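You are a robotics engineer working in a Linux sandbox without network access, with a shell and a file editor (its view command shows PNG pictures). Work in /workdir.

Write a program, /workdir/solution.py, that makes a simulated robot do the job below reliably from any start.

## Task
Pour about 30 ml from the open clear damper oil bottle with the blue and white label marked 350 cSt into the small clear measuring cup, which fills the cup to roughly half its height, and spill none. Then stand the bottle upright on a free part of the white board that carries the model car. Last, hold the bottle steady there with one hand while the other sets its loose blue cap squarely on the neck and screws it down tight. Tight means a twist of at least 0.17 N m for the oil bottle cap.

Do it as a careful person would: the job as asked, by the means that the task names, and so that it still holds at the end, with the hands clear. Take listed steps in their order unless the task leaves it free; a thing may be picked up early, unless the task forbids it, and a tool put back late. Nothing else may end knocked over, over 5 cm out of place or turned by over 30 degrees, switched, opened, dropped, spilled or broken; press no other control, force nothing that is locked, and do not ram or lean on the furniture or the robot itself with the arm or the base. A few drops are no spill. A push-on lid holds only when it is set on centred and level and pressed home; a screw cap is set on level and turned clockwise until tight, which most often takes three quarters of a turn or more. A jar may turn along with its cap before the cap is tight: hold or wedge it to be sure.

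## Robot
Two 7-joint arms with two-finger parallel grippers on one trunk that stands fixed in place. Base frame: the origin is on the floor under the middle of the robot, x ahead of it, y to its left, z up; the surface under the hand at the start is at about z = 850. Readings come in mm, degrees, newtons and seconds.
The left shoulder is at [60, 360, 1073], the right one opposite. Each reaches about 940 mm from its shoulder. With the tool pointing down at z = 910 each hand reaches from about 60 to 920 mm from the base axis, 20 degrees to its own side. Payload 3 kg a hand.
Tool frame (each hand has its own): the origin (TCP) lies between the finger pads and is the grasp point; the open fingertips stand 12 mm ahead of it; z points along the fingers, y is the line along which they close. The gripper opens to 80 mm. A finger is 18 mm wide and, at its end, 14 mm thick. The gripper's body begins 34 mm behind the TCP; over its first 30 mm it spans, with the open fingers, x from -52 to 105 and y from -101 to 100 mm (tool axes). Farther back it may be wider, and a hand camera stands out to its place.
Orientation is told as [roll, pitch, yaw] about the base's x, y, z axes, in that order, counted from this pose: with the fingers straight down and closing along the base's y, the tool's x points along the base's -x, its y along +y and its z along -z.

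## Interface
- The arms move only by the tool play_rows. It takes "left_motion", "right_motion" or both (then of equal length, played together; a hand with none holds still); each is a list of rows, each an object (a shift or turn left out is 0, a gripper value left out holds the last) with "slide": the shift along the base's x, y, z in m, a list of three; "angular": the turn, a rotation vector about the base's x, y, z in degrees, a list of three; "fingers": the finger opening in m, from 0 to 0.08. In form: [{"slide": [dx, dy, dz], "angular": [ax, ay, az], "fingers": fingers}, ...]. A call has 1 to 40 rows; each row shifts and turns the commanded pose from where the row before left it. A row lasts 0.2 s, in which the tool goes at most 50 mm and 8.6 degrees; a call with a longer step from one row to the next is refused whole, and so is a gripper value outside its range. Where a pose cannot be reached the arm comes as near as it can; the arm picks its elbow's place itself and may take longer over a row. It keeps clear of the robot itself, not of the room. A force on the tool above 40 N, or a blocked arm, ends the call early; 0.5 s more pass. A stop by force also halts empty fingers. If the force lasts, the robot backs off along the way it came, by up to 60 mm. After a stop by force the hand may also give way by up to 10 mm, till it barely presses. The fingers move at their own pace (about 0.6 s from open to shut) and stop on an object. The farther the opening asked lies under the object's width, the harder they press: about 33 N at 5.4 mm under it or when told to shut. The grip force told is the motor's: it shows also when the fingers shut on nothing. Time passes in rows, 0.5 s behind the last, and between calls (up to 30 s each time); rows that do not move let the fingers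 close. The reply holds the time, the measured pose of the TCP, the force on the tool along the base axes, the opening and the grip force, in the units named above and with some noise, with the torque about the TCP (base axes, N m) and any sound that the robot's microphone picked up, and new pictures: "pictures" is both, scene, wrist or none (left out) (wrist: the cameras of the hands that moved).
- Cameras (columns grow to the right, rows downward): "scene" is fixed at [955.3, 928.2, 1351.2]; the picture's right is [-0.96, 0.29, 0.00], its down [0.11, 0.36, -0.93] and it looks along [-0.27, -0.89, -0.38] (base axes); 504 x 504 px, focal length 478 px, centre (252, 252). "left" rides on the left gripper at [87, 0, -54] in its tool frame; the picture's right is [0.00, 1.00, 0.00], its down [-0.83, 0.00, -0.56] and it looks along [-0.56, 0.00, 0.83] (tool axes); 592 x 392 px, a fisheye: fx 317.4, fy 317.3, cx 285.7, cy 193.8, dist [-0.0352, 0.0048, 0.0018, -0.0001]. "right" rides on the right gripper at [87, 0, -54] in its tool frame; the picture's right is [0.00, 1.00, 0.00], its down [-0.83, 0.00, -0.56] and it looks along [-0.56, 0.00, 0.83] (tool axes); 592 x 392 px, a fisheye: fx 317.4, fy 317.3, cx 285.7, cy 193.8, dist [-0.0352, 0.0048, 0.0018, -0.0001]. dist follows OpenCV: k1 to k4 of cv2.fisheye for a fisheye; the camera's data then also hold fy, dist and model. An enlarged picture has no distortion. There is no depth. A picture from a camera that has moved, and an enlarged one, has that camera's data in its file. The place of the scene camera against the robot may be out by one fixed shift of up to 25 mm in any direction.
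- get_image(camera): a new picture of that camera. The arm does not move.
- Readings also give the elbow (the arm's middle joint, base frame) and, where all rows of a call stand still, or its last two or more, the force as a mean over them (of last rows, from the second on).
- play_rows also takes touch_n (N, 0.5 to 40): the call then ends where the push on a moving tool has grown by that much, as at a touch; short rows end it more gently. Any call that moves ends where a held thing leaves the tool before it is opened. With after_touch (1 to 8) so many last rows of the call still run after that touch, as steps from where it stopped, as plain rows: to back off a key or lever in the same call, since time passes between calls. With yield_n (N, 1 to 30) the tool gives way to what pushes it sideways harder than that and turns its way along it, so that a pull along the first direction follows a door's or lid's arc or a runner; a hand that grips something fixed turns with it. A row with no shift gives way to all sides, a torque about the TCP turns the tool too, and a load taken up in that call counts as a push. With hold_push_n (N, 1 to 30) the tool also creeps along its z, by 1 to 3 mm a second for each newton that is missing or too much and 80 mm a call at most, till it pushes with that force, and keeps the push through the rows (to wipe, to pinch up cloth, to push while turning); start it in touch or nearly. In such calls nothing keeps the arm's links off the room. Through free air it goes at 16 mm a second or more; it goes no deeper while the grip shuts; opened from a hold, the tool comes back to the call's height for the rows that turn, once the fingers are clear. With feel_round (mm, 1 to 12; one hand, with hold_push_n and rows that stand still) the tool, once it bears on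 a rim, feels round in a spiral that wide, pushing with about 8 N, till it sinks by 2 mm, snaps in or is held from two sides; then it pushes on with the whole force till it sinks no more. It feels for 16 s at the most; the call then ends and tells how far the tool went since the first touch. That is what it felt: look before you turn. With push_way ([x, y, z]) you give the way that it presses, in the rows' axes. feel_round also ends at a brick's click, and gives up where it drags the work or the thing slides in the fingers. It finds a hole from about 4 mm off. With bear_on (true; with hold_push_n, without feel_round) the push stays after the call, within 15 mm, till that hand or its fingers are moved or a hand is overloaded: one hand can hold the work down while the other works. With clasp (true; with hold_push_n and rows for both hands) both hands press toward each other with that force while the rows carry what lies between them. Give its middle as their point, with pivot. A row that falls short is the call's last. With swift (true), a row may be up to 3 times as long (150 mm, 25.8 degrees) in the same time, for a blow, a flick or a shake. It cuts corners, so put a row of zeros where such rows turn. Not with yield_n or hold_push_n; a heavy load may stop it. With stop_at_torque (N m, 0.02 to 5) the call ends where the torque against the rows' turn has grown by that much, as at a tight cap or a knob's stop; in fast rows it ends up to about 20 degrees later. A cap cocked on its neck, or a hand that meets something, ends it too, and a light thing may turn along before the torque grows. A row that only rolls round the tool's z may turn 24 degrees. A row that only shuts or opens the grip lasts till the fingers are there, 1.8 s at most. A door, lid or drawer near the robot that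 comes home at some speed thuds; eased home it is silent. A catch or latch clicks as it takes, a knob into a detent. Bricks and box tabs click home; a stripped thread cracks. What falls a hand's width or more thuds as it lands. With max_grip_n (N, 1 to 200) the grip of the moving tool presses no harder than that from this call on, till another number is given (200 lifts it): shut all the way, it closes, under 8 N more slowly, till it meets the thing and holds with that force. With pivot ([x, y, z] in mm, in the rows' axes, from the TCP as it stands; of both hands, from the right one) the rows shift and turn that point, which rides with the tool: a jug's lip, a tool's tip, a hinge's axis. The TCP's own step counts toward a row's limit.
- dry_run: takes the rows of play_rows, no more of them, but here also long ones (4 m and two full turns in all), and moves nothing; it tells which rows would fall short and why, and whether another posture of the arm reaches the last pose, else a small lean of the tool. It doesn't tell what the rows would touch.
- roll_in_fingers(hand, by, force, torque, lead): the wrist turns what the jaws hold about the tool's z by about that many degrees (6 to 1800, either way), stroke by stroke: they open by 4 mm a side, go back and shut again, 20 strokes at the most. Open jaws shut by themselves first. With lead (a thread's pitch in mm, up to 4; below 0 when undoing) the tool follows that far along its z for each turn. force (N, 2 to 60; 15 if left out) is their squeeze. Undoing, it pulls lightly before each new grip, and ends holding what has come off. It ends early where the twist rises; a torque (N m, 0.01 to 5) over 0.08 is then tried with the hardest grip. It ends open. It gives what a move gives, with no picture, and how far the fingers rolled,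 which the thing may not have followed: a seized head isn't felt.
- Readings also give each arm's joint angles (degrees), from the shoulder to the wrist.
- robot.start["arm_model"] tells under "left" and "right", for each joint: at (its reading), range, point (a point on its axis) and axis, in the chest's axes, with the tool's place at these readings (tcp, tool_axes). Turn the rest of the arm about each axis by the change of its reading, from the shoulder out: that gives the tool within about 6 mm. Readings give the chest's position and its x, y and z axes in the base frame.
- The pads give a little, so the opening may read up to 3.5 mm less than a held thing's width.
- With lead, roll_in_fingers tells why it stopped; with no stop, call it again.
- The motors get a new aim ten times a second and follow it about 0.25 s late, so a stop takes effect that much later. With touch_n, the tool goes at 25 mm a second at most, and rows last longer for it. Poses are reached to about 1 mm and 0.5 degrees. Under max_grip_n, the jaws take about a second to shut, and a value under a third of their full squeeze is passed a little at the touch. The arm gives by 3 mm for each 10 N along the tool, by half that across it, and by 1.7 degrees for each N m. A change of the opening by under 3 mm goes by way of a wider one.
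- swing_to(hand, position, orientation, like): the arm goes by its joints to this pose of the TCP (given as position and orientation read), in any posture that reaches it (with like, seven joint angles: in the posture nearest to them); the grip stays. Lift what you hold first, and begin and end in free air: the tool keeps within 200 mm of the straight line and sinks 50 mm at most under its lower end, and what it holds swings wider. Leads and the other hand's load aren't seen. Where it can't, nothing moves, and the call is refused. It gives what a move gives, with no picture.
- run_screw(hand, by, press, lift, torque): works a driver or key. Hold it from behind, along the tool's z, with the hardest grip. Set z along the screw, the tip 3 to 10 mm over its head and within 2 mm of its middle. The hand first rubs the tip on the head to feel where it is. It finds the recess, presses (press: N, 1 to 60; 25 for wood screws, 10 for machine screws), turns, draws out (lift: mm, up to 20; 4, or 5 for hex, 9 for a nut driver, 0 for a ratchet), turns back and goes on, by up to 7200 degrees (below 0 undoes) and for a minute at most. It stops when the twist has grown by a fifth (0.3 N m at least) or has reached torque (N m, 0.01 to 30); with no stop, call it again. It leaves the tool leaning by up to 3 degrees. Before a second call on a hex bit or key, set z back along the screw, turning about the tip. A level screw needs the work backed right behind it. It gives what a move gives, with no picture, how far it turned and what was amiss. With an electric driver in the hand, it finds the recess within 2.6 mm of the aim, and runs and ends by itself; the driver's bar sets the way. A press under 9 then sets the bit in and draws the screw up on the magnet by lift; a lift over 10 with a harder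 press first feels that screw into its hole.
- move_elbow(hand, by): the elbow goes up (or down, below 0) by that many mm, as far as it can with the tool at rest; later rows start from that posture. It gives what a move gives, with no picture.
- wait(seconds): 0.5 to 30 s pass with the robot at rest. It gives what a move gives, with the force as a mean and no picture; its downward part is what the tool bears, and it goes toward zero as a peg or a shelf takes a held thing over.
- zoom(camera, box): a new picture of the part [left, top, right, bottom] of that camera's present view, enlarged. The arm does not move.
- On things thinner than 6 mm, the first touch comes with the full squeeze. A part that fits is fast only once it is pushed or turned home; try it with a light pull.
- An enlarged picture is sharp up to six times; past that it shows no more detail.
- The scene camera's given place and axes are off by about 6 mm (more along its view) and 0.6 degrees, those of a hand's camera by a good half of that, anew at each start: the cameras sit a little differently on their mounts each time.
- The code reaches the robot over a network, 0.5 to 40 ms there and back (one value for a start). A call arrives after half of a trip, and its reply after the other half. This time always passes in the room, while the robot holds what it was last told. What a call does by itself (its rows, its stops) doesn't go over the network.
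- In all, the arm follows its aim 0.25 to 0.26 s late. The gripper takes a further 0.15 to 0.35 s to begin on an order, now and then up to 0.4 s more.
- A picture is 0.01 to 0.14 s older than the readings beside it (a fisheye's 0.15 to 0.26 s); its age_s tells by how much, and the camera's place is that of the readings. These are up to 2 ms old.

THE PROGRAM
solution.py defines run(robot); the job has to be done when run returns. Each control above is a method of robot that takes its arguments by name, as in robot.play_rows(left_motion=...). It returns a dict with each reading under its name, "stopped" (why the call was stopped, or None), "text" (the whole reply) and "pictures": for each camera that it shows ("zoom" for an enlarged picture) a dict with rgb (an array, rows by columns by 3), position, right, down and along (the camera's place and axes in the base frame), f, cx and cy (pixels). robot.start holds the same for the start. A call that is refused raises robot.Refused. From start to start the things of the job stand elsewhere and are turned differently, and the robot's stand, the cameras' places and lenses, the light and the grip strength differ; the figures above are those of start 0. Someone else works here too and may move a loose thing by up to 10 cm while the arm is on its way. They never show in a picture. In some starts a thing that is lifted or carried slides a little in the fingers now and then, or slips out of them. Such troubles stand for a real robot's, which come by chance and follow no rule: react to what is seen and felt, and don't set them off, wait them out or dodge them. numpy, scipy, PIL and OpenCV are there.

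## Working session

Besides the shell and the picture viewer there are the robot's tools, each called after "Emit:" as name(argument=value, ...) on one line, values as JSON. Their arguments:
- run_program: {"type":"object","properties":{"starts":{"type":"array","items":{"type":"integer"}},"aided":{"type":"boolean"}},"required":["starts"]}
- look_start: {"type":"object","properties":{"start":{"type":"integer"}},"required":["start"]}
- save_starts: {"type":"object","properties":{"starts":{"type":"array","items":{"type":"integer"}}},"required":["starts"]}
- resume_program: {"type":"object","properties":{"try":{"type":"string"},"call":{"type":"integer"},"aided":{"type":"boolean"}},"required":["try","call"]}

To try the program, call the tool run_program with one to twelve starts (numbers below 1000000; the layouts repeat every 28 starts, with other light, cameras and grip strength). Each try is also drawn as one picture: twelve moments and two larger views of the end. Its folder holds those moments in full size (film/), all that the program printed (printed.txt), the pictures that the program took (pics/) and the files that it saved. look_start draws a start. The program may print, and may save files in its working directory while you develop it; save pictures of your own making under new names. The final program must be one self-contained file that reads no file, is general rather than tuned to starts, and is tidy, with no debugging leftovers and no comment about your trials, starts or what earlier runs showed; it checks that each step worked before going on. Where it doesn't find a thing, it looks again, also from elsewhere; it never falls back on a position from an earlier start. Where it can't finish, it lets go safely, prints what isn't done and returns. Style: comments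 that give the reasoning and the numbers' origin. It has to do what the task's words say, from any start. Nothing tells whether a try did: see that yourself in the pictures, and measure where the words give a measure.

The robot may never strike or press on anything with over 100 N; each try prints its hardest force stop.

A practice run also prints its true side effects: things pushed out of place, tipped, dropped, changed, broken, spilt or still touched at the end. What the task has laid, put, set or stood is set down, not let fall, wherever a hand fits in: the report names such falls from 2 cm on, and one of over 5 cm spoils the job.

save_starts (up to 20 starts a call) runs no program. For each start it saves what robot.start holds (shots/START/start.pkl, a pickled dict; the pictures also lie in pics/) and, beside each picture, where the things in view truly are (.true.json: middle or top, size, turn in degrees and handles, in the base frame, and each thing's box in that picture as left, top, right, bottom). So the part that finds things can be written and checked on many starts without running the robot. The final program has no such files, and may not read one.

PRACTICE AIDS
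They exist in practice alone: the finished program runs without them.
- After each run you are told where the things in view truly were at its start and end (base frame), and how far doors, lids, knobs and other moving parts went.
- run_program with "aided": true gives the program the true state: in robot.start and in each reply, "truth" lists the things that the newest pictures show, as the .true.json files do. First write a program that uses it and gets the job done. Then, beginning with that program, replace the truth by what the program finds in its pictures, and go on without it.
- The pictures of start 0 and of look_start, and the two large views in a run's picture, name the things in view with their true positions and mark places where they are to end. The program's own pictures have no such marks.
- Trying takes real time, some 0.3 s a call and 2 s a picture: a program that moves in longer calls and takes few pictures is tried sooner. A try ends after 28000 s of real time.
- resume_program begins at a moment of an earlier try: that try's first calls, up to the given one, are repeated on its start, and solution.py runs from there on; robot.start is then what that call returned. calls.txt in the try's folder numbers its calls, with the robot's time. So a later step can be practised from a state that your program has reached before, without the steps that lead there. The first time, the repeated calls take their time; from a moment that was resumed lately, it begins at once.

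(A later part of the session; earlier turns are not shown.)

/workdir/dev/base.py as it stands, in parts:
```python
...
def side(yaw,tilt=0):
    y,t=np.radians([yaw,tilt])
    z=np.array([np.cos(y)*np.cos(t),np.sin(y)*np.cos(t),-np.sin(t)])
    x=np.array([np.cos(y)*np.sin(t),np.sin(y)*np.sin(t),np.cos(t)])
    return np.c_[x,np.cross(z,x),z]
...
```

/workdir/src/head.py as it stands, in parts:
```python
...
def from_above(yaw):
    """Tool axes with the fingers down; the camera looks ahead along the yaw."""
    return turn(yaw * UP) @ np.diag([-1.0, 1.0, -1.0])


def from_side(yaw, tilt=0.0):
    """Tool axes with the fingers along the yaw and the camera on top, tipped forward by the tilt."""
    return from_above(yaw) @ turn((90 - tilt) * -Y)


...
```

```bash
cd /workdir; ls; ls src dev runs; cat mk.sh; cat src/head.py
```

```text
dev
mk.sh
pics
pr.sh
runs
shots
solution.py
src
start0
view
dev:
base.py
cal.py
cal2.py
e1.py
e10.py
e2.py
e3.py
e4.py
e5.py
e6.py
e7.py
e8.py
e9.py
hook.py
kin.py
lk.py
lsp.py
m.py
main.py
mont.py
offs.pkl
reach.py
s1.py
s2.py
slips.py
t1.py
t2.py
t3.py
t4.py
t5.py
t6.py
t7.py
t8.py
t9.py
tab.py
v2.py
vis.py

runs:
003_start0
004_start0
005_start0
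006_start0
007_start0
008_start0
009_start0
010_start0
011_start0
012_start0
013_start1
013_start18
013_start2
013_start7
014_start7
015_start7
016_start10
016_start11
016_start12
016_start13
016_start14
016_start15
016_start3
016_start4
016_start5
016_start6
016_start8
016_start9
017_start16
017_start17
017_start19
017_start20
017_start21
017_start22

src:
hand.py
head.py
job.py
sight.py
vision.py
#!/bin/bash
# mk.sh [dev files...]: builds solution.py; with no argument, the final program
cd /workdir; cat src/head.py src/sight.py src/hand.py src/job.py > dev/main.py; cp dev/main.py solution.py
for f in "$@"; do cat dev/$f.py >> solution.py; done
python -c "import ast;ast.parse(open('solution.py').read())"
"""Pour 30 ml of damper oil into the measuring cup, stand the bottle on the set-up board and cap it.

The left hand holds the bottle from the side throughout; the right hand works the cap from above.
Everything is found with the hand cameras by matching outlines: the bottle by the blue ring under
its neck, the cap by its colour, the cup by its haze and the amount by the size of the oil's surface.
Lengths are in mm and angles in degrees, in the base frame unless they are said to be in tool axes.
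"""
from typing import NamedTuple

import cv2
import numpy as np
from scipy.ndimage import gaussian_filter1d
from scipy.optimize import least_squares
from scipy.spatial.transform import Rotation

X, Y, UP = np.eye(3)
FLAT = X + Y  # as a factor, it drops the height

# The table's height is given. The other sizes are those of the things, as measured in close pictures.
TABLE_Z = 850.0
MAT_Z = TABLE_Z + 3
BOARD_Z = MAT_Z + 14
BOARD_WIDTH = 295.0
BOTTLE_WIDTH, BOTTLE_HEIGHT = 37.0, 110.0
RING_LEVEL = 93.8  # the blue ring, above the bottle's foot
NECK_LENGTH, NECK_RADIUS = BOTTLE_HEIGHT - RING_LEVEL, 10.0
CAP_WIDTH, CAP_HEIGHT = 26.0, 16.0
CUP_HEIGHT, CUP_FLOOR, CUP_WALL = 58.0, 1.5, 0.8
CUP_RADII = (16.4, 24.0)  # outside, at the foot and at the rim

WANTED_ML = 30.0
WANTED_TWIST = 0.17  # N m


class Trouble(Exception):
    """A step can't be finished; the message says why."""


# ---------------------------------------------------------------------------------------- geometry

def unit(v):
    return v / (np.linalg.norm(v, axis=-1, keepdims=True) + 1e-9)


def dot(a, b):
    return np.sum(a * b, axis=-1, keepdims=True)


def apart(a, b):
    """Distance over the ground."""
    return np.linalg.norm((a - b)[..., :2], axis=-1)


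def at_height(point, z):
    return point * FLAT + z * UP


def around(middle, reach, step):
    return middle + step * np.arange(-int(reach / step), int(reach / step) + 1)


def grid(*values):
    """Every combination of the given values, one to a row."""
    return np.stack(np.meshgrid(*values, indexing="ij"), -1).reshape(-1, len(values)).astype(float)


def turn(rotation_vector):
    return Rotation.from_rotvec(rotation_vector, degrees=True).as_matrix()


def turn_between(start, end):
    return Rotation.from_matrix(end @ start.T).as_rotvec(degrees=True)


def from_above(yaw):
    """Tool axes with the fingers down; the camera looks ahead along the yaw."""
    return turn(yaw * UP) @ np.diag([-1.0, 1.0, -1.0])


def from_side(yaw, tilt=0.0):
    """Tool axes with the fingers along the yaw and the camera on top, tipped forward by the tilt."""
    return from_above(yaw) @ turn((90 - tilt) * -Y)


class Pose(NamedTuple):
    position: np.ndarray
    axes: np.ndarray  # the tool's x, y and z, as columns

    def place(self, point):
        """Where a point given in tool axes is."""
        return self.position + point @ self.axes.T
```

```bash
cd /workdir; cat src/sight.py
```

```text
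# ------------------------------------------------------------------------------------------ seeing

class Picture:
    """A camera picture, read at points of the room."""

    def __init__(self, data, shift=0.0):
        self.data = data
        self.eye = np.array(data["position"]) + shift
        self.axes = np.array([data["right"], data["down"], data["along"]])
        red, green, blue = np.moveaxis(data["rgb"].astype(np.float32) / 255, -1, 0)
        self.grey = (red + green + blue) / 3
        self.colours = {"blue": blue - red, "amber": np.minimum((green - blue) / (green + blue + 0.1), 0.14)}
        # The exposure drifts. Table, board and gripper are white, and one of them is nearly always in view.
        self.white = max(np.percentile(self.grey, 98), 0.7)

    def project(self, points):
        data = self.data
        x, y, z = np.moveaxis((points - self.eye) @ self.axes.T, -1, 0)
        if data.get("model") == "fisheye":
            radius = np.hypot(x, y) + 1e-9
            angle = np.arctan2(radius, z)
            gain = angle * np.polyval([*data["dist"][::-1], 1], angle ** 2) / radius
        else:
            gain = 1 / np.maximum(z, 1e-3)
        return np.stack([data["cx"] + data["f"] * x * gain, data["cy"] + data.get("fy", data["f"]) * y * gain], -1)

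    def scale(self, point):
        """Pixels to the mm at the distance of the point."""
        return self.data["f"] / np.linalg.norm(point - self.eye)

    def read(self, image, points):
        """The values of an image made from this picture, at rows of points; NaN outside of it."""
        pixels = self.project(points).astype(np.float32)
        return cv2.remap(image, pixels, None, cv2.INTER_LINEAR, borderValue=np.nan)


class Cone(NamedTuple):
    """A cut cone. Each field may hold many cones at once."""
    foot: np.ndarray
    axis: np.ndarray
    height: float
    foot_radius: float
    top_radius: float

    def outline(self, eye, count, part=1.0):
        """Points on the outline that an eye above the cone sees, with the outward normals across the view.

        Each half of the outline runs along the near rim of the foot, up the side and along the far
        rim of the top; `part` is how much of that last stretch is taken.
        """
        foot, axis = self.foot[..., None, :], self.axis[..., None, :]
        height, r0, r1 = (np.asarray(v, float)[..., None, None] for v in self[2:])
        to_eye = eye - foot
        rise = dot(to_eye, axis)
        near = unit(to_eye - rise * axis)
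        run = dot(to_eye, near) + 1e-6
        graze = np.arccos(np.clip((r0 + (r1 - r0) * rise / height) / run, -1, 1))
        low, side, high = r0 * graze, height * np.sin(graze) * run / np.hypot(run, rise), r1 * (np.pi - graze)
        walk = (np.arange(count)[:, None] + 0.5) * 2 / count - 1
        across = np.sign(walk) * np.cross(axis, near)

        def point(share):
            way = share * (low + side + part * high)
            angle = np.minimum(way, low) / r0 + np.maximum(way - low - side, 0) / r1
            up = np.clip((way - low) / (side + 1e-6), 0, 1)
            return foot + up * height * axis + (r0 + up * (r1 - r0)) * (np.cos(angle) * near + np.sin(angle) * across)

        points = point(np.abs(walk))
        tangents = np.sign(walk) * (point(np.abs(walk) + 1e-4) - points)
        return points, unit(np.cross(tangents, eye - points))


class Coloured(NamedTuple):
    """The look of a thing that has more of a colour than what is behind it."""
    colour: str
    contrast: float  # the step in that colour at which a piece of outline counts nearly in full
    gap: float  # mm to either side of the outline at which the step is read
    hole: float = 0.0  # mm inside of the outline at which the colour has ended again
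    part: float = 1.0  # see Cone.outline

    def judge(self, picture, scale):
        image = blur(picture.colours[self.colour], scale * self.gap / 2)

        def rate(cones):
            points, normals = cones.outline(picture.eye, 32, self.part)
            inside, outside = (picture.read(image, points + way * normals) for way in (-self.gap, self.gap))
            if self.hole:
                outside = np.maximum(outside, picture.read(image, points - self.hole * normals))
            return np.tanh((inside - outside) / self.contrast)
        return rate


class Clear(NamedTuple):
    """The look of clear plastic: a haze that lightens the dark, woven mat and dims the plain white table."""
    gap: float

    def judge(self, picture, scale):
        # Over 4 mm, two threads of the weave, the mat has dark and light spots and the table has none.
        disc = cv2.getStructuringElement(cv2.MORPH_ELLIPSE, (max(int(4 * scale), 4) | 1,) * 2)
        dark, light = (blur(cv2.morphologyEx(picture.grey, way, disc), scale * self.gap / 2)
                       for way in (cv2.MORPH_OPEN, cv2.MORPH_CLOSE))
        plain = (dark - 1.5 * (light - dark)) / picture.white

        def rate(cones):
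            points, normals = cones.outline(picture.eye, 48)
            inside, outside = (picture.read(dark, points + way * normals) for way in (-self.gap, self.gap))
            step = inside - outside
            # The haze goes about half way to a light grey; an opaque thing makes a larger step.
            lightens = np.tanh(step / 0.06) * (step < 0.1 + 0.7 * (0.8 - outside))
            dims = np.tanh(-step / 0.025) * (step > -0.25)
            return np.where(picture.read(plain, points + self.gap * normals) < 0.65, lightens, dims) * (inside > 0.3)
        return rate


def blur(image, pixels):
    return cv2.GaussianBlur(image, (0, 0), pixels)


def rate(picture, look, model, guesses):
    """For each guess, how well the outline of the model's cone shows in the picture, from -1 to 1."""
    judge = look.judge(picture, picture.scale(model(guesses.mean(0)).foot))
    batches = np.array_split(guesses, len(guesses) // 2000 + 1)
    return np.concatenate([np.nan_to_num(judge(model(batch))).mean(1) for batch in batches])


def scan(picture, look, model, guesses):
    """The guess that shows best in the picture, and its rating."""
    ratings = rate(picture, look, model, guesses)
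    return guesses[ratings.argmax()], ratings.max()


def refine(picture, look, model, values):
    """Fits the model to the colour edges next to its outline, within an ever narrower band."""
    image = blur(picture.colours[look.colour], picture.scale(model(values).foot) * look.gap / 6)
    for band in look.gap * np.array([1.2, 0.8, 0.5, 0.35, 0.35]):
        points, normals = model(values).outline(picture.eye, 80, look.part)
        offsets = np.linspace(-3, 3, 61) * band
        profiles = picture.read(image, points[:, None] + offsets[:, None] * normals[:, None])
        steps = np.nan_to_num(-gaussian_filter1d(profiles, 1.5, order=1)) * np.exp(-0.5 * (offsets / band) ** 2)
        edges = points + offsets[steps.argmax(1), None] * normals
        weights = np.clip(steps.max(1) / (np.median(steps.max(1)) + 1e-9), 0, 1)

        def misfit(trial):
            return weights * dot(model(trial).outline(picture.eye, 80, look.part)[0] - edges, normals)[:, 0]

        values = least_squares(misfit, values, loss="cauchy", f_scale=band / 4, max_nfev=15).x
    return values


class Thing(NamedTuple):
    """A loose thing, as it is searched for."""
    name: str
    shape: tuple  # height and radii of its cone
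    rest_z: float  # where the foot of that cone usually is
    z_reach: float  # how far a close look searches up and down
    far_look: NamedTuple
    close_look: NamedTuple
    hint: float  # the rating that is worth a close look
    sure: float  # the rating that a close look must give

    def upright(self, foot):
        return Cone(foot, UP, *self.shape)

    def candidates(self, picture, near, reach):
        """The three likeliest places within reach of a point."""
        step = self.far_look.gap * 1.3
        places = grid(around(near[0], reach, step), around(near[1], reach, step), [near[2]])
        ratings = rate(picture, self.far_look, self.upright, places)
        for _ in range(3):
            best = places[ratings.argmax()]
            if ratings.max() > self.hint:
                yield best
            ratings[apart(places, best) < 25] = -1

    def measure(self, picture, near, reach=10):
        """Its foot, if the enlarged picture shows it within reach of a point."""
        look = self.close_look
        places = grid(around(near[0], reach, 1), around(near[1], reach, 1), around(near[2], self.z_reach, 2))
        foot, _ = scan(picture, look, self.upright, places)
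        if isinstance(look, Coloured):
            foot = refine(picture, look, self.upright, foot)
        return foot if rate(picture, look, self.upright, foot[None])[0] > self.sure else None

    def measure_held(self, picture, pose, axis, feet):
        """Its foot and its lean about the tool's y, in tool axes, if it is in the fingers of the hand at the pose.

        Flat pads let a thing slide and swivel between them, but not lean any other way.
        """
        def model(values):
            lean = np.radians(values[..., 3:])
            leaning = np.cos(lean) * axis + np.sin(lean) * np.cross(Y, axis)
            return Cone(pose.place(values[..., :3]), leaning @ pose.axes.T, *self.shape)

        values, _ = scan(picture, self.close_look, model, grid(*feet, [-8, 0, 8]))
        values = refine(picture, self.close_look, model, values)
        found = rate(picture, self.close_look, model, values[None])[0] > self.sure
        return Hold(values[:3], values[3]) if found else None


class Hold(NamedTuple):
    foot: np.ndarray
    lean: float


# The ring is 2.5 mm wide and 1.3 mm high. The cap's ribs and round edge take a little off its outline.
RING = Thing("bottle", (1.3, 12.8, 12.8), TABLE_Z + RING_LEVEL, 8,
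             Coloured("blue", 0.15, 1.2, hole=5), Coloured("blue", 0.15, 1.2, hole=5), hint=0.15, sure=0.5)
CAP = Thing("cap", (15.6, 12.8, 12.8), MAT_Z, 10,
            Coloured("blue", 0.25, 2.0), Coloured("blue", 0.12, 1.3), hint=0.45, sure=0.7)
CUP = Thing("measuring cup", (CUP_HEIGHT, *CUP_RADII), MAT_Z, 0, Clear(2.3), Clear(1.1), hint=0.5, sure=0.55)
OIL = Coloured("amber", 0.05, 1.2)


def inner_radius(level):
    return np.interp(level, [0, CUP_HEIGHT], CUP_RADII) - CUP_WALL


def oil_in_cup(picture, cup):
    """The ml in the cup, seen from above: the higher the surface, the wider it is and the nearer. None if none shows."""
    def oil(values):
        level = values[..., 2]
        return Cone(at_height(values, MAT_Z + CUP_FLOOR), UP, level - CUP_FLOOR,
                    inner_radius(CUP_FLOOR), inner_radius(level))

    values, rating = scan(picture, OIL, oil, grid(around(cup[0], 5, 1), around(cup[1], 5, 1), np.arange(3, 56)))
    if rating < 0.65:
        return None
    if values[2] > 8:
        values = refine(picture, OIL, oil, values)
    _, _, depth, low, high = oil(values)
    return np.pi / 3 * depth * (low ** 2 + low * high + high ** 2) / 1000


def free_spot_on_board(picture):
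    """The place on the board nearest to its front right corner with room for the bottle, or None.

    The picture is laid flat at the board's height, 2 mm to the cell. The board is the white patch of
    its width; whatever stands on it is dark. That corner is open to the left hand from the front
    and is nearest to the right hand.
    """
    xs, ys = np.arange(400, 1000, 2), np.arange(-550, 550, 2)
    places = grid(xs, ys, [BOARD_Z]).reshape(len(xs), len(ys), 3)
    white = (picture.read(picture.grey, places) > 0.72 * picture.white).astype(np.uint8)
    count, patches = cv2.connectedComponents(cv2.morphologyEx(white, cv2.MORPH_OPEN, np.ones((5, 5))))
    for index in range(1, count):
        patch = patches == index
        points = places[patch]
        front = points[points[:, 0] < points[:, 0].min() + 120, :2]
        width = max(cv2.minAreaRect(front.astype(np.float32))[1])
        room = 2 * cv2.distanceTransform(patch.astype(np.uint8), cv2.DIST_L2, 5)
        spots = places[room > BOTTLE_WIDTH / 2 + 12]
        if abs(width - BOARD_WIDTH) < 25 and points[:, 0].min() > xs[0] and len(spots) > 100:
            return spots[np.argmin(spots @ FLAT)]
    return None
```

```bash
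cd /workdir; cat src/hand.py; cat dev/hook.py
```

```text
# ------------------------------------------------------------------------------------------ moving

class Hand:
    """One arm with its gripper and its camera."""

    def __init__(self, robot, name):
        self.robot, self.name, self.reading = robot, name, robot.start
        self.first_posture = self.read("joint angles").tolist()
        self.aim = self.pose  # the commanded pose, from which rows count
        self.camera_shift = np.zeros(3)  # the camera's true place against the given one, in tool axes

    def read(self, what):
        return np.array(self.reading[f"{self.name}_{what}"])

    @property
    def pose(self):
        tilted = Rotation.from_euler("xyz", self.read("orientation"), degrees=True).as_matrix()
        return Pose(self.read("position"), tilted @ from_above(0))

    def holds(self, width):
        """Whether the fingers rest on a thing of that width; the pads give by up to 3.5 mm."""
        return width - 4.5 < self.read("opening") < width + 2

    def play(self, steps, fingers=None, **options):
        """Plays steps of (shift, turn); False if something ended them early."""
        for first in range(0, len(steps), 40):
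            part = steps[first:first + 40]
            rows = [{"slide": (shift / 1000).tolist(), "angular": spin.tolist()} for shift, spin in part]
            if fingers is not None:
                rows[0]["fingers"] = fingers / 1000
            self.reading = self.robot.play_rows(**{f"{self.name}_motion": rows}, **options)
            for shift, spin in part:
                self.aim = Pose(self.aim.position + shift, turn(spin) @ self.aim.axes)
            cut_short = bool(self.reading["stopped"]) or "out of reach" in self.reading["text"]
            if cut_short or "hold_push_n" in options:
                self.aim = self.pose
            if cut_short:
                return False
        return True

    def try_move(self, position=None, axes=None, speed=200, turn_speed=40, **options):
        """Goes straight to the pose, starting and stopping softly; False if it didn't get there."""
        shift = np.zeros(3) if position is None else position - self.aim.position
        spin = np.zeros(3) if axes is None else turn_between(self.aim.axes, axes)
        # A row lasts 0.2 s, and the eased motion peaks at 1.5 times its mean speed.
        count = int(7.5 * max(np.linalg.norm(shift) / speed, np.linalg.norm(spin) / turn_speed)) + 2
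        time = np.linspace(0, 1, count + 1)
        return self.play([(share * shift, share * spin) for share in np.diff(time ** 2 * (3 - 2 * time))], **options)

    def move(self, *pose, **options):
        if not self.try_move(*pose, **options):
            raise Trouble(f"the {self.name} hand was stopped on its way ({self.reading['stopped'] or 'out of reach'})")

    def move_by(self, shift, **options):
        self.move(self.aim.position + shift, **options)

    def lower(self, depth, speed, touch_n):
        """Goes down until it touches; False if it touched nothing."""
        count = int(5 * depth / speed) + 1
        return not self.play([(-depth / count * UP, np.zeros(3))] * count, touch_n=touch_n)

    def swing(self, position, axes, posture):
        """Changes the arm's posture on the way to a pose."""
        angles = Rotation.from_matrix(axes @ from_above(0)).as_euler("xyz", degrees=True)
        self.reading = self.robot.swing_to(hand=self.name, position=position.tolist(),
                                           orientation=angles.tolist(), like=[float(a) for a in posture])
        self.aim = Pose(position, axes)
        if self.reading["stopped"]:
            self.aim = self.pose
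            raise Trouble(f"the {self.name} arm was stopped in a swing ({self.reading['stopped']})")

    def grip(self, opening):
        self.play([(np.zeros(3), np.zeros(3))], fingers=opening)

    def wait(self, seconds):
        self.reading = self.robot.wait(seconds=seconds)

    def look(self):
        data = self.robot.get_image(camera=self.name)["pictures"][self.name]
        return Picture(data, self.pose.axes @ self.camera_shift)

    def zoom(self, picture, point, radius):
        """Enlarges the part of the present picture that lies within so many mm of the point."""
        rows, columns = picture.grey.shape
        half = int(np.clip(radius * picture.scale(point), 45, rows / 2))
        u, v = np.clip(picture.project(point), half, [columns - half, rows - half]).astype(int).tolist()
        reply = self.robot.zoom(camera=self.name, box=[u - half, v - half, u + half, v + half])
        return Picture(reply["pictures"]["zoom"], self.pose.axes @ self.camera_shift)

    def find(self, thing, near, reach):
        """The foot of the thing's cone, if it is in view within reach of a point; else None."""
        picture = self.look()
        for place in thing.candidates(picture, near, reach):
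            height, _, radius = thing.shape
            foot = thing.measure(self.zoom(picture, place + height / 2 * UP, radius + 22), place)
            if foot is not None:
                return foot
        return None

    def search(self, thing, viewpoints):
        """Looks down from one point after another until the thing shows."""
        for viewpoint in viewpoints:
            self.move(np.array(viewpoint, float), from_above(0))
            # The camera looks ahead: the middle of what it sees well lies 100 mm beyond the fingers.
            foot = self.find(thing, at_height(self.aim.position + 100 * X, thing.rest_z), 400)
            if foot is not None and foot[0] < 850:
                return foot
        raise Trouble(f"the {thing.name} isn't to be seen standing anywhere")

    def measure_from_above(self, thing, near, height, yaws):
        """The thing's foot from two close looks, which also tell how the camera sits; None if it has been moved.

        The camera is a few mm off its given place. That error turns with the hand while the thing stays,
        so two yaws give its level part, and the thing's known height gives the rest.
        """
        terms, seen = [], []
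        for yaw in yaws:
            self.move(at_height(near, height), from_above(yaw), speed=150)
            foot = self.find(thing, at_height(near, thing.rest_z), 25)
            if foot is None:
                return None
            terms.append(np.c_[X, Y, -self.pose.axes])
            seen.append(foot - thing.rest_z * UP)
        x, y, *error = np.linalg.lstsq(np.vstack(terms), np.concatenate(seen), rcond=None)[0]
        if np.linalg.norm(self.camera_shift + error) > 16:
            return None
        self.camera_shift = self.camera_shift + error
        return np.array([x, y, thing.rest_z])




# ===== development hook (not part of the final program) =====
import sys, pickle, warnings, traceback
warnings.simplefilter('ignore')
np.set_printoptions(precision=1, suppress=True, linewidth=220)
_LOG = None; _S = []; _T = {}
_N = {'bottle': 'damper oil bottle', 'cup': 'measuring cup', 'cap': 'oil bottle cap', 'board': 'set-up board'}
def _log(*a): print(*a, file=_LOG)
def _who():
    f = sys._getframe(2); n = []
    while f:
        if isinstance(f.f_locals.get('self'), Job) and not f.f_code.co_name.startswith('<'): n.append(f.f_code.co_name)
        f = f.f_back
    return '<'.join(n[:2])
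class _Robot:
    def __init__(s, r): s.r = r; s.start = r.start; s.Refused = r.Refused; s.n = 0; s.truth(r.start)
    def truth(s, r):
        t = r.get('truth') or []
        if isinstance(t, dict): t = t.get('things', t)
        for k, n in _N.items():
            for x in t:
                if x['name'] == n:
                    if k not in _T or np.abs(np.array(x['centre']) - _T[k]['centre']).max() > 1.5 or abs(x.get('tilt', 0) - _T[k].get('tilt', 0)) > 1: _log('     @', k, x['centre'], 'tilt', x.get('tilt'))
                    _T[k] = x
    def __getattr__(s, name):
        def f(**k):
            s.n += 1; w = _who()
            try: r = getattr(s.r, name)(**k)
            except s.Refused as e: _log(s.n, name, w, 'REFUSED', e); raise
            if 'left_position' in r:
                h = k.get('hand') or ('left' if 'left_motion' in k else 'right' if 'right_motion' in k else 'right' if 'cap' in w or 'twist' in w else 'left')
                ex = [l for l in r['text'].split('\n') if not l.startswith(('time_s', 'left_', 'right_', 'chest', 'left joints', 'right joints', 'stopped in', 'Force stops', 'force stops'))]
                _log(s.n, name[:5], h[0], w, 't', r['time_s'], r[h + '_position'], 'F', r[h + '_ft_force'], 'T', r[h + '_torque'], 'Lz', r['left_torque'][2], 'o', r[h + '_opening'], r[h + '_gripper_force'], ('STOP ' + r['stopped'][:90]) if r.get('stopped') else '', ex or '')
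            else: s.truth(r)
            s.who = w
            return r
        return f
def _wrap(owner, name, fn):
    g = globals(); old = getattr(owner, name) if owner else g[name]
    def new(*a, **k):
        r = old(*a, **k); fn(r, *a, **k); return r
    setattr(owner, name, new) if owner else g.__setitem__(name, new)
def _keep(kind):
    def f(p, hand, *a, **k):
        _S.append(dict(n=hand.robot.n, kind=kind, who=hand.robot.who, h=hand.name, data={**p.data, 'rgb': cv2.imencode('.png', p.data['rgb'])[1]}, pose=tuple(hand.pose), shift=hand.camera_shift, truth=dict(_T)))
    return f
_wrap(Hand, 'look', _keep('pic')); _wrap(Hand, 'zoom', _keep('zoom'))
_last = [0]
_wrap(None, 'rate', lambda r, *a: _last.__setitem__(0, r.max()))
def _meas(r, t, *a, **k):
    key = {'bottle': 'bottle', 'cap': 'cap'}.get(t.name, 'cup'); e = ''
    if r is not None and key in _T: e = r - [*_T[key]['centre'][:2], _T[key]['foot_top_z'][0] + (RING_LEVEL if key == 'bottle' else 0)]
    _log('   = %d' % _S[-1]['n'], key, r, 'rating %.2f' % _last[0], 'err', e)
_wrap(Thing, 'measure', _meas)
_wrap(Thing, 'measure_held', lambda r, t, *a: _log('   = %d held' % _S[-1]['n'], t.name, r and (r.foot, round(float(r.lean), 1)), 'rating %.2f' % _last[0]))
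_wrap(None, 'oil_in_cup', lambda r, *a: _log('   = %d oil' % _S[-1]['n'], r, 'rating %.2f' % _last[0]))
_wrap(None, 'free_spot_on_board', lambda r, *a: _log('   = spot', r))
_wrap(Hand, 'measure_from_above', lambda r, h, *a: _log('   = from above', r, 'shift', h.camera_shift))
for _n in ('centre_cap', 'cap_level', 'twist'): _wrap(Job, _n, lambda r, *a, _n=_n: _log('   =', _n, np.round(r, 2).tolist() if r is not None else None))
_run = run
def run(robot):
    global _LOG
    _LOG = open('log.txt', 'w', buffering=1)
    try: _run(_Robot(robot))
    finally: pickle.dump(_S, open('looks.pkl', 'wb'))
```

```bash
cd /workdir; cat src/job.py
```

```text
# ----------------------------------------------------------------------------------------- the job

LEFT_SHOULDER = np.array([60.0, 360.0, 1073.0])
# Places of the TCP to search from, the likeliest first; from each, the camera sees some 800 mm across.
BOTTLE_VIEWS = [(360, 60, 1200), (500, 100, 1200), (320, -100, 1150), (320, 300, 1150)]
CUP_VIEWS = [(520, 330, 1130), (430, 230, 1130), (600, 430, 1130), (620, 200, 1130), (400, 450, 1130), (450, 0, 1130)]
RIGHT_VIEWS = [(540, -150, 1130), (450, -80, 1180), (600, -250, 1100), (420, -300, 1130)]
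LEFT_REST, RIGHT_REST = np.array([480.0, 300.0, 1060.0]), np.array([450.0, -430.0, 1180.0])

# The gripper's body reaches 52 mm below a level hand. To pour, it grips high enough to clear the table;
# to steady the bottle, as low as the board lets it, which leaves the other hand room to turn.
POUR_GRIP, STEADY_GRIP = 62.0, 54.0
CARRY_Z = 1040.0  # the bottle's foot then passes over the car, 100 mm high
CAP_GRIP = CAP_HEIGHT - 1.5  # above the cap's edge: the fingertips end 2.5 mm short of it
STROKE = 40.0  # the right hand turns this far to either side of the left; the two would meet at 57 degrees


def bearing(point):
    """The direction from the left shoulder to the point."""
    x, y, _ = point - LEFT_SHOULDER
    return np.degrees(np.arctan2(y, x))


def level_yaw(point):
    """The yaw at which the left hand is level at the point with its joints far from their ends (by the arm's model)."""
    return bearing(point) + np.interp(apart(point, LEFT_SHOULDER), [300, 500, 700, 850], [95, 70, 52, 38])


def room_for_hand(bottle, yaw, cup):
    """The gap between the cup and the left hand as it comes up to the bottle, going by the gripper's given size."""
    _, aside, ahead = (cup - bottle) * FLAT @ from_side(yaw)
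    return min(max(ahead + 34, abs(aside) - 101), max(ahead - 12, abs(aside) - 60)) - CUP_RADII[1]


class Job:
    def __init__(self, robot):
        self.left, self.right = Hand(robot, "left"), Hand(robot, "right")
        self.cup = None  # its foot
        self.ring = None  # where the bottle's ring is while the bottle stands
        self.bottle_home = self.cap_home = None  # where each stood, for as long as it is off the ground
        self.bottle_hold = None
        self.yaw = 0.0  # of the left hand at the standing bottle

    # ---- the bottle

    def see_bottle_in_hand(self):
        """Measures how the bottle sits in the fingers, for it can slide and swivel there. False if it isn't there."""
        feet = np.arange(-10, 46), [-2, 0, 2], around(0, 8, 1)
        hold = RING.measure_held(self.left.look(), self.left.pose, X, feet)
        self.bottle_hold = hold if self.left.read("opening") > 2 * NECK_RADIUS - 4 else None
        return self.bottle_hold is not None

    def bottle_pose(self, point, target, yaw, tilt=0.0):
        """The hand's pose that tips the bottle by the tilt and brings a point of it, told from the ring, to the target."""
        foot, lean = self.bottle_hold
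        axes = from_side(yaw, tilt + lean)
        return Pose(target - axes @ (foot + turn(lean * Y) @ point), axes)

    def carry(self, pose, **speeds):
        """Moves the held bottle and makes sure that it has come along."""
        for _ in range(2):
            arrived = self.left.try_move(*pose, **speeds)
            if not self.see_bottle_in_hand() and not self.see_bottle_in_hand():
                raise Trouble("the bottle has left the fingers")
            if arrived:
                return
        raise Trouble("the left hand can't go on with the bottle")

    def grip_pose(self, level, back=0.0, above=0.0):
        """The left hand's pose for gripping the standing bottle so far above its foot, or short of that."""
        axes = from_side(self.yaw)
        return Pose(self.ring + (level - RING_LEVEL + above) * UP - back * axes[:, 2], axes)

    def see_bottle_stand(self, reach):
        """Measures the bottle anew; False if it doesn't stand within reach of where it was."""
        ring = self.left.find(RING, self.ring, reach)
        if ring is not None:
            self.ring = ring
        return ring is not None

    def reach_for_bottle(self, turns):
        """Brings the open fingers round the bottle; False if it has been moved or something is in the way."""
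        yaws = level_yaw(self.ring) + np.array(turns)
        self.yaw = max(yaws, key=lambda yaw: min(room_for_hand(self.ring, yaw, self.cup), 15))
        # Elbow out and wrist bent back: from this posture the hand can tip forward all the way.
        self.left.swing(*self.grip_pose(POUR_GRIP, 100, 160), [bearing(self.ring) + 50, 20, 0, 130, -110, 70, -30])
        for back, above in (100, 40), (45, 25):
            self.left.move(*self.grip_pose(POUR_GRIP, back, above), speed=120)
            if not self.see_bottle_stand(12):
                return False
        return self.left.try_move(*self.grip_pose(POUR_GRIP), speed=40, touch_n=8)

    def lift_bottle(self):
        """Grips and lifts the bottle. If it slides down in the fingers, it is set down and gripped anew."""
        for _ in range(3):
            self.left.grip(0)
            if not self.left.holds(BOTTLE_WIDTH):
                return False
            self.bottle_home = self.ring - RING_LEVEL * UP
            for z, speed in (self.left.aim.position[2] + 25, 40), (CARRY_Z, 100):
                lifted = self.left.try_move(at_height(self.left.aim.position, z), speed=speed)
                seen = self.see_bottle_in_hand()
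                if not (lifted and seen and self.bottle_hold.foot[0] > RING_LEVEL - POUR_GRIP - 8):
                    break
            else:
                return True
            if not self.set_bottle_down(self.bottle_home):
                return False
            self.left.move(*self.grip_pose(POUR_GRIP), speed=40)
        raise Trouble("the bottle keeps slipping")

    def take_bottle(self):
        self.right.move(RIGHT_REST, from_above(0))
        self.cup = self.left.search(CUP, CUP_VIEWS)
        turns = [0, -15, 15, -30]
        for _ in range(5):
            near = self.left.search(RING, BOTTLE_VIEWS)
            self.ring = self.left.measure_from_above(RING, near, TABLE_Z + 180, (0, -90))
            self.left.move_by(70 * UP)
            if self.ring is None:
                continue
            if self.reach_for_bottle(turns):
                if self.lift_bottle():
                    return
            elif self.left.reading["stopped"]:
                turns = turns[1:] + turns[:1]
            self.left.grip(80)
            self.left.move(at_height(self.left.aim.position, TABLE_Z + 220), speed=100)
            self.left.swing(np.array(BOTTLE_VIEWS[0], float), from_above(0), self.left.first_posture)
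        raise Trouble("the bottle couldn't be picked up")

    def set_bottle_down(self, spot):
        """Lowers the bottle on to the spot below it and opens the fingers; False if it doesn't stand there then."""
        left = self.left
        if self.bottle_hold is not None:
            position, axes = self.bottle_pose(-RING_LEVEL * X, spot + 12 * UP, self.yaw)
            left.try_move(at_height(position, min(position[2], left.aim.position[2])), axes, speed=80)
        if left.read("opening") > 5:
            # Even a bottle that sat higher in the fingers than it was gripped would touch by then.
            depth = left.aim.position[2] - spot[2] - POUR_GRIP + 8
            if not left.lower(depth, speed=10, touch_n=3) and left.read("opening") > 5:
                raise Trouble("nothing bears the bottle where it was to stand")
        self.bottle_home, self.ring = None, spot + RING_LEVEL * UP
        # The fingers open a little at first: the bottle can cling to a pad and follow it.
        left.grip(BOTTLE_WIDTH + 7)
        return self.see_bottle_stand(20)

    def leave_bottle(self):
        """Opens the fingers by steps, centred on the standing bottle each time, and draws the hand back."""
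        level = self.left.aim.position[2] - self.ring[2] + RING_LEVEL
        for opening in BOTTLE_WIDTH + 7, BOTTLE_WIDTH + 17:
            self.left.grip(opening)
            if self.see_bottle_stand(20):
                self.left.move(*self.grip_pose(level), speed=20)
        self.left.move(*self.grip_pose(level, 90, 35), speed=60)

    # ---- pouring

    def pour_pose(self, tilt, above, short, aside=0.0):
        """The pose that has the bottle's lip so far above the cup's rim and so far short of its middle."""
        yaw = bearing(self.cup) + 38  # the wrist is then free from a tilt of 50 to one of 100 degrees
        lip = at_height(self.cup, MAT_Z + CUP_HEIGHT + above) + from_side(yaw) @ [0, aside, -short]
        return self.bottle_pose(np.array([NECK_LENGTH, 0, NECK_RADIUS]), lip, yaw, tilt)

    def upright_pose(self):
        position, _ = self.pour_pose(0, 180, 110)
        return Pose(position, from_side(level_yaw(position)))

    def see_cup_ahead(self):
        """With the bottle half tipped, the camera sees the cup past its mouth. Tells how far the cup has moved."""
        for short, aside in (70, 0), (130, 0), (70, 70), (70, -70), (20, 70), (20, -70):
            self.carry(self.pour_pose(50, 100, short, aside), speed=100, turn_speed=25)
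            cup = self.left.find(CUP, self.cup, 120)
            if cup is not None:
                moved, self.cup = apart(cup, self.cup), cup
                return moved
        raise Trouble("the measuring cup is no longer to be seen")

    def look_into_cup(self):
        picture = self.left.look()
        return self.left.zoom(picture, self.cup + 35 * UP, 42)

    def bring_lip_over_cup(self):
        """Ends at a tilt at which the oil doesn't yet run, with the cup seen to be under the lip."""
        was_over_it = False
        for _ in range(5):
            if self.see_cup_ahead() > 12:
                was_over_it = False
                continue
            self.carry(self.pour_pose(68, 35, 4), speed=60, turn_speed=15)
            self.left.move(*self.pour_pose(74, 20, 4), speed=30, turn_speed=8)
            # The neck hides a third of the rim from here. If the rest is unclear, the view from farther back decides.
            if was_over_it or CUP._replace(sure=0.42).measure(self.look_into_cup(), self.cup, reach=5) is not None:
                return
            was_over_it = True
            self.left.move(*self.pour_pose(60, 60, 10), speed=60, turn_speed=20)
        raise Trouble("the measuring cup doesn't stay in one place")

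    def pour(self):
        self.take_bottle()
        self.carry(self.upright_pose(), speed=150, turn_speed=30)
        self.bring_lip_over_cup()
        # Each degree lets out some 3.5 ml, most of it within 4 s, and 1 ml more follows as the bottle comes
        # back. Steps reckoned at 4.5 ml a degree close in on the amount from below.
        tilt, amount = 77.0, 0.0
        while amount < WANTED_ML - 1.8 and tilt < 100:
            tilt += np.clip((WANTED_ML - 1 - amount) / 4.5, 0.3, 3.0)
            self.left.move(*self.pour_pose(tilt, 18, 4), speed=30, turn_speed=4)
            self.left.wait(3)
            if not self.see_bottle_in_hand() and not self.left.holds(BOTTLE_WIDTH):
                raise Trouble("the bottle has left the fingers")
            amount = oil_in_cup(self.look_into_cup(), self.cup) or amount
        self.stop_pouring()
        if abs(amount + 1 - WANTED_ML) > 6:
            raise Trouble(f"the cup holds about {amount:.0f} ml")
        print(f"Poured about {amount + 1:.0f} ml.")

    def stop_pouring(self):
        """Tips the bottle back over the cup, lets the last drop fall there and only then takes it away."""
        self.left.move(*self.pour_pose(68, 35, 4), speed=60, turn_speed=20)
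        self.left.wait(2)
        self.carry(self.pour_pose(40, 100, 20), speed=100, turn_speed=25)
        self.carry(self.upright_pose(), speed=100, turn_speed=25)

    # ---- standing the bottle on the board

    def find_spot(self):
        for viewpoint in RIGHT_VIEWS:
            self.right.move(np.array(viewpoint, float), from_above(0))
            spot = free_spot_on_board(self.right.look())
            if spot is not None:
                return spot
        raise Trouble("no free part of the board is to be seen")

    def stand_bottle(self):
        self.carry(Pose(LEFT_REST, from_side(level_yaw(LEFT_REST))), speed=150, turn_speed=30)
        spot = self.find_spot()
        # The cap is picked up now: once the bottle stands, the hand that steadies it may be over the cap.
        try:
            self.take_cap()
        except Trouble as trouble:
            print(f"The cap isn't in hand: {trouble}.")
        self.right.move(at_height(self.right.aim.position, BOARD_Z + 190))
        self.right.move(spot + [-10, -230, 190], from_above(15), speed=150)
        # Turned a little to the left, the hand keeps its body in front of the board and its fingers off the car.
        self.yaw = max(15, bearing(spot) + 35)
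        self.carry(self.bottle_pose(-RING_LEVEL * X, spot + [-30, 0, 115], self.yaw), speed=150, turn_speed=30)
        self.carry(self.bottle_pose(-RING_LEVEL * X, spot + 25 * UP, self.yaw), speed=80)
        if not self.set_bottle_down(spot) or abs(self.ring[2] - RING_LEVEL - BOARD_Z) > 4:
            raise Trouble("the bottle isn't seen to stand on the board")
        print("The bottle stands on the board.")

    # ---- the cap

    def see_cap_in_hand(self, picture=None):
        """How the cap sits in the fingers; None if it isn't there."""
        right = self.right
        if not right.holds(CAP_WIDTH):
            return None
        picture = picture or right.zoom(right.look(), right.pose.place(7 * UP), 28)
        return CAP.measure_held(picture, right.pose, -UP, (around(0, 7, 1), [-1, 0, 1], around(CAP_GRIP, 8, 1)))

    def take_cap(self):
        right = self.right
        yaws = [0, 90, 45]
        for _ in range(5):
            near = right.search(CAP, RIGHT_VIEWS)
            cap = right.measure_from_above(CAP, near, MAT_Z + 110, (90, 0))
            if cap is not None:
                right.move(cap + (CAP_GRIP + 30) * UP, from_above(yaws[0]), speed=100, fingers=CAP_WIDTH + 16)
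                cap = right.find(CAP, cap, 8)
            if cap is not None:
                right.try_move(at_height(cap, MAT_Z + CAP_GRIP), speed=25, touch_n=5)
                if right.pose.position[2] > MAT_Z + CAP_GRIP + 3:
                    yaws = yaws[1:] + yaws[:1]  # a finger has come down on a neighbour
                elif self.lift_cap(cap):
                    return
            right.move(at_height(right.aim.position, MAT_Z + 150), speed=100)
            right.grip(80)
        raise Trouble("it couldn't be picked up")

    def lift_cap(self, cap):
        """Grips and lifts the cap; if it sits badly in the fingers, it is put back and the answer is False."""
        right = self.right
        right.grip(0)
        self.cap_home = cap
        for rise in 25, 60:
            hold = right.try_move(right.aim.position + rise * UP, speed=50) and self.see_cap_in_hand()
            if not hold or hold.foot[2] > CAP_GRIP + 5 or abs(hold.lean) > 8:
                self.put_cap_back()
                return False
        return True

    def put_cap_back(self):
        right = self.right
        if right.read("opening") > 5:
            right.move(at_height(self.cap_home, right.aim.position[2]), speed=100)
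            right.lower(right.aim.position[2] - TABLE_Z - CAP_GRIP + 3, speed=20, touch_n=3)
        right.grip(CAP_WIDTH + 16)
        self.cap_home = None

    def centre_cap(self):
        """Holds the cap level, 3 mm above the neck, and tells where the hand then is.

        Cap and ring are measured in one picture, so the camera's own error drops out.
        """
        right = self.right
        axes, target = from_above(self.yaw + STROKE), self.ring + (NECK_LENGTH + 3) * UP
        right.move(target + (CAP_GRIP + 45) * UP, axes, speed=120)
        hold = self.see_cap_in_hand()
        for _ in range(3):
            if hold is None:
                break
            axes = from_above(self.yaw + STROKE) @ turn(-hold.lean * Y)
            right.move(target - axes @ hold.foot, axes, speed=50)
            right.wait(0.5)
            picture = right.zoom(right.look(), self.ring + 15 * UP, 36)
            ring, before, hold = RING.measure(picture, self.ring, 4), hold, self.see_cap_in_hand(picture)
            if ring is not None:
                target = ring + (NECK_LENGTH + 3) * UP
            if hold is not None and abs(hold.lean - before.lean) < 3:
                return target - right.pose.axes @ hold.foot
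        raise Trouble("the cap doesn't stay in the fingers")

    def set_cap_on(self):
        """The cap has about 1 mm of play on the neck and sinks 10 mm over it before the thread begins."""
        right = self.right
        for _ in range(3):
            centred = self.centre_cap()
            for _ in range(4):
                if apart(centred, right.pose.position) > 0.4:
                    right.move_by((centred - right.pose.position) * FLAT, speed=10)
            right.lower(20, speed=7, touch_n=4)
            if centred[2] - right.pose.position[2] < 9:
                right.play([(np.zeros(3), np.zeros(3))] * 10, hold_push_n=5, feel_round=3)
            if centred[2] - right.pose.position[2] > 9:
                self.cap_home = None
                return
            right.move_by(15 * UP, speed=20)
        raise Trouble("the cap doesn't go over the neck")

    def cap_level(self):
        """How high the cap's edge is above the bottle's foot, if the left camera sees it square over the ring."""
        picture = self.left.zoom(self.left.look(), self.ring + 8 * UP, 28)
        # From this low, the cap's top mirrors the light: only its sides and its edge count.
        cap = CAP._replace(close_look=CAP.close_look._replace(part=0.0)).measure(picture, self.ring + 5 * UP, 4)
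        return cap[2] - self.ring[2] + RING_LEVEL if cap is not None and apart(cap, self.ring) < 4 else None

    def twist(self):
        """The torque on the cap at rest. One hand feels it as much as the other, the other way round."""
        readings = []
        for _ in range(2):
            self.right.wait(0.5)
            readings.append((self.right.read("torque")[2] - self.right.reading["left_torque"][2]) / 2)
        return np.mean(readings)

    def screw_cap_down(self):
        """Turns the cap clockwise, stroke by stroke, and tells the twist that it ends with."""
        right = self.right
        axis = right.pose.position * FLAT
        start = from_above(self.yaw + STROKE)
        turned = best = 0.0
        for _ in range(9):
            right.grip(CAP_WIDTH + 10)
            # The edge of a cap that is set on lies 100 mm above the foot; the thread takes it 2 mm lower.
            right.move(axis + (self.ring[2] - RING_LEVEL + 99 + CAP_GRIP) * UP, start, speed=20, turn_speed=40)
            right.grip(0)
            if not right.holds(CAP_WIDTH):
                raise Trouble("the cap isn't on the neck")
            # Freely until the cap begins to bite, with a light push to start the thread; then by small steps.
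            right.play([(np.zeros(3), -5 * UP)] * int(STROKE / 2.5), hold_push_n=4, stop_at_torque=0.15)
            while -turn_between(start, right.aim.axes)[2] < 2 * STROKE - 3:
                right.move(axes=turn(-3 * UP) @ right.aim.axes, turn_speed=15)
                best = max(best, self.twist())
                if best > 1.5 * WANTED_TWIST:
                    return best
            turned += 2 * STROKE
            if turned > 450 and best > 1.15 * WANTED_TWIST:
                return best
        raise Trouble(f"the cap takes no more than {best:.2f} N m")

    def cap_bottle(self):
        if self.cap_home is None:
            raise Trouble("the cap isn't in hand")
        self.left.move(*self.grip_pose(STEADY_GRIP), speed=20)
        self.left.grip(0)
        if not (self.left.holds(BOTTLE_WIDTH) and self.see_bottle_stand(8)):
            raise Trouble("the left hand has no hold on the bottle")
        self.set_cap_on()
        twist = self.screw_cap_down()
        self.right.grip(CAP_WIDTH + 20)
        self.right.move_by(110 * UP, speed=80)
        level = self.cap_level()
        if level is None or level > 101:
            raise Trouble("the cap isn't seen to sit squarely on the neck")
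        print(f"The cap is tight at {twist:.2f} N m.")

    # ---- the end

    def let_go(self):
        """Leaves both hands empty and clear, whatever has been done; what is still carried goes back to its place."""
        left, right = self.left, self.right
        if right.aim.position[2] < BOARD_Z + 190:
            if self.cap_home is None:
                right.grip(CAP_WIDTH + 20)
            right.move(at_height(right.aim.position, BOARD_Z + 190), speed=80)
        if self.bottle_home is not None:
            self.yaw = level_yaw(self.bottle_home)
            left.move(at_height(left.aim.position, CARRY_Z), from_side(level_yaw(left.aim.position)), speed=60)
            left.move(at_height(self.bottle_home, CARRY_Z), from_side(self.yaw), speed=120, turn_speed=30)
            self.see_bottle_in_hand()
            self.set_bottle_down(self.bottle_home)
        if self.ring is not None and np.linalg.norm(left.aim.position - self.ring) < 60:
            self.leave_bottle()
        if self.cap_home is not None:
            left.move_by([-60, 60, 130], speed=100)
            self.put_cap_back()
            right.move_by(150 * UP, speed=100)


def run(robot):
    job = Job(robot)
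    steps = [("pouring the oil", job.pour), ("standing the bottle on the board", job.stand_bottle),
             ("capping the bottle", job.cap_bottle)]
    try:
        while steps:
            steps[0][1]()
            steps.pop(0)
    except (Trouble, robot.Refused) as trouble:
        print(f"Stopped: {trouble}. Not done: {', '.join(name for name, _ in steps)}.")
    try:
        job.let_go()
    except (Trouble, robot.Refused) as trouble:
        print(f"The hands couldn't be cleared: {trouble}.")
```

```bash
cd /workdir; sed -i 's/turn((90 - tilt) \* -Y)/turn((90 - tilt) * Y)/' src/head.py; ./mk.sh hook; cat > /tmp/t.py <<'E'
import sys; sys.path.insert(0,'dev')
import numpy as np, main as m
import base
np.set_printoptions(precision=3,suppress=True)
print(np.abs(m.from_side(30,20)-base.side(30,20)).max())
print(m.from_side(0,0))
print(m.from_side(0,30))
L=8
ax=np.cos(np.radians(L))*m.X+np.sin(np.radians(L))*np.cross(m.Y,m.X)
print(m.from_side(0,L)@ax, m.from_side(0,-L)@ax)
print(m.from_above(0))
E
python /tmp/t.py; grep -n "def side" -A8 dev/base.py
```

```text
1.7320508075688774
[[-0.  0. -1.]
 [ 0.  1.  0.]
 [ 1.  0. -0.]]
[[-0.5    0.    -0.866]
 [ 0.     1.     0.   ]
 [ 0.866  0.    -0.5  ]]
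[-0.  0.  1.] [0.276 0.    0.961]
[[-1.  0.  0.]
 [ 0.  1.  0.]
 [ 0.  0. -1.]]
9:def side(yaw,tilt=0):
10-    y,t=np.radians([yaw,tilt])
11-    z=np.array([np.cos(y)*np.cos(t),np.sin(y)*np.cos(t),-np.sin(t)])
12-    x=np.array([np.cos(y)*np.sin(t),np.sin(y)*np.sin(t),np.cos(t)])
13-    return np.c_[x,np.cross(z,x),z]
14-def top(yaw): return rv([0,0,yaw])@R0
15-def rod(a,t):
16-    K=np.array([[0,-a[2],a[1]],[a[2],0,-a[0]],[-a[1],a[0],0]])
17-    return np.eye(3)+np.sin(t)*K+(1-np.cos(t))*K@K
```

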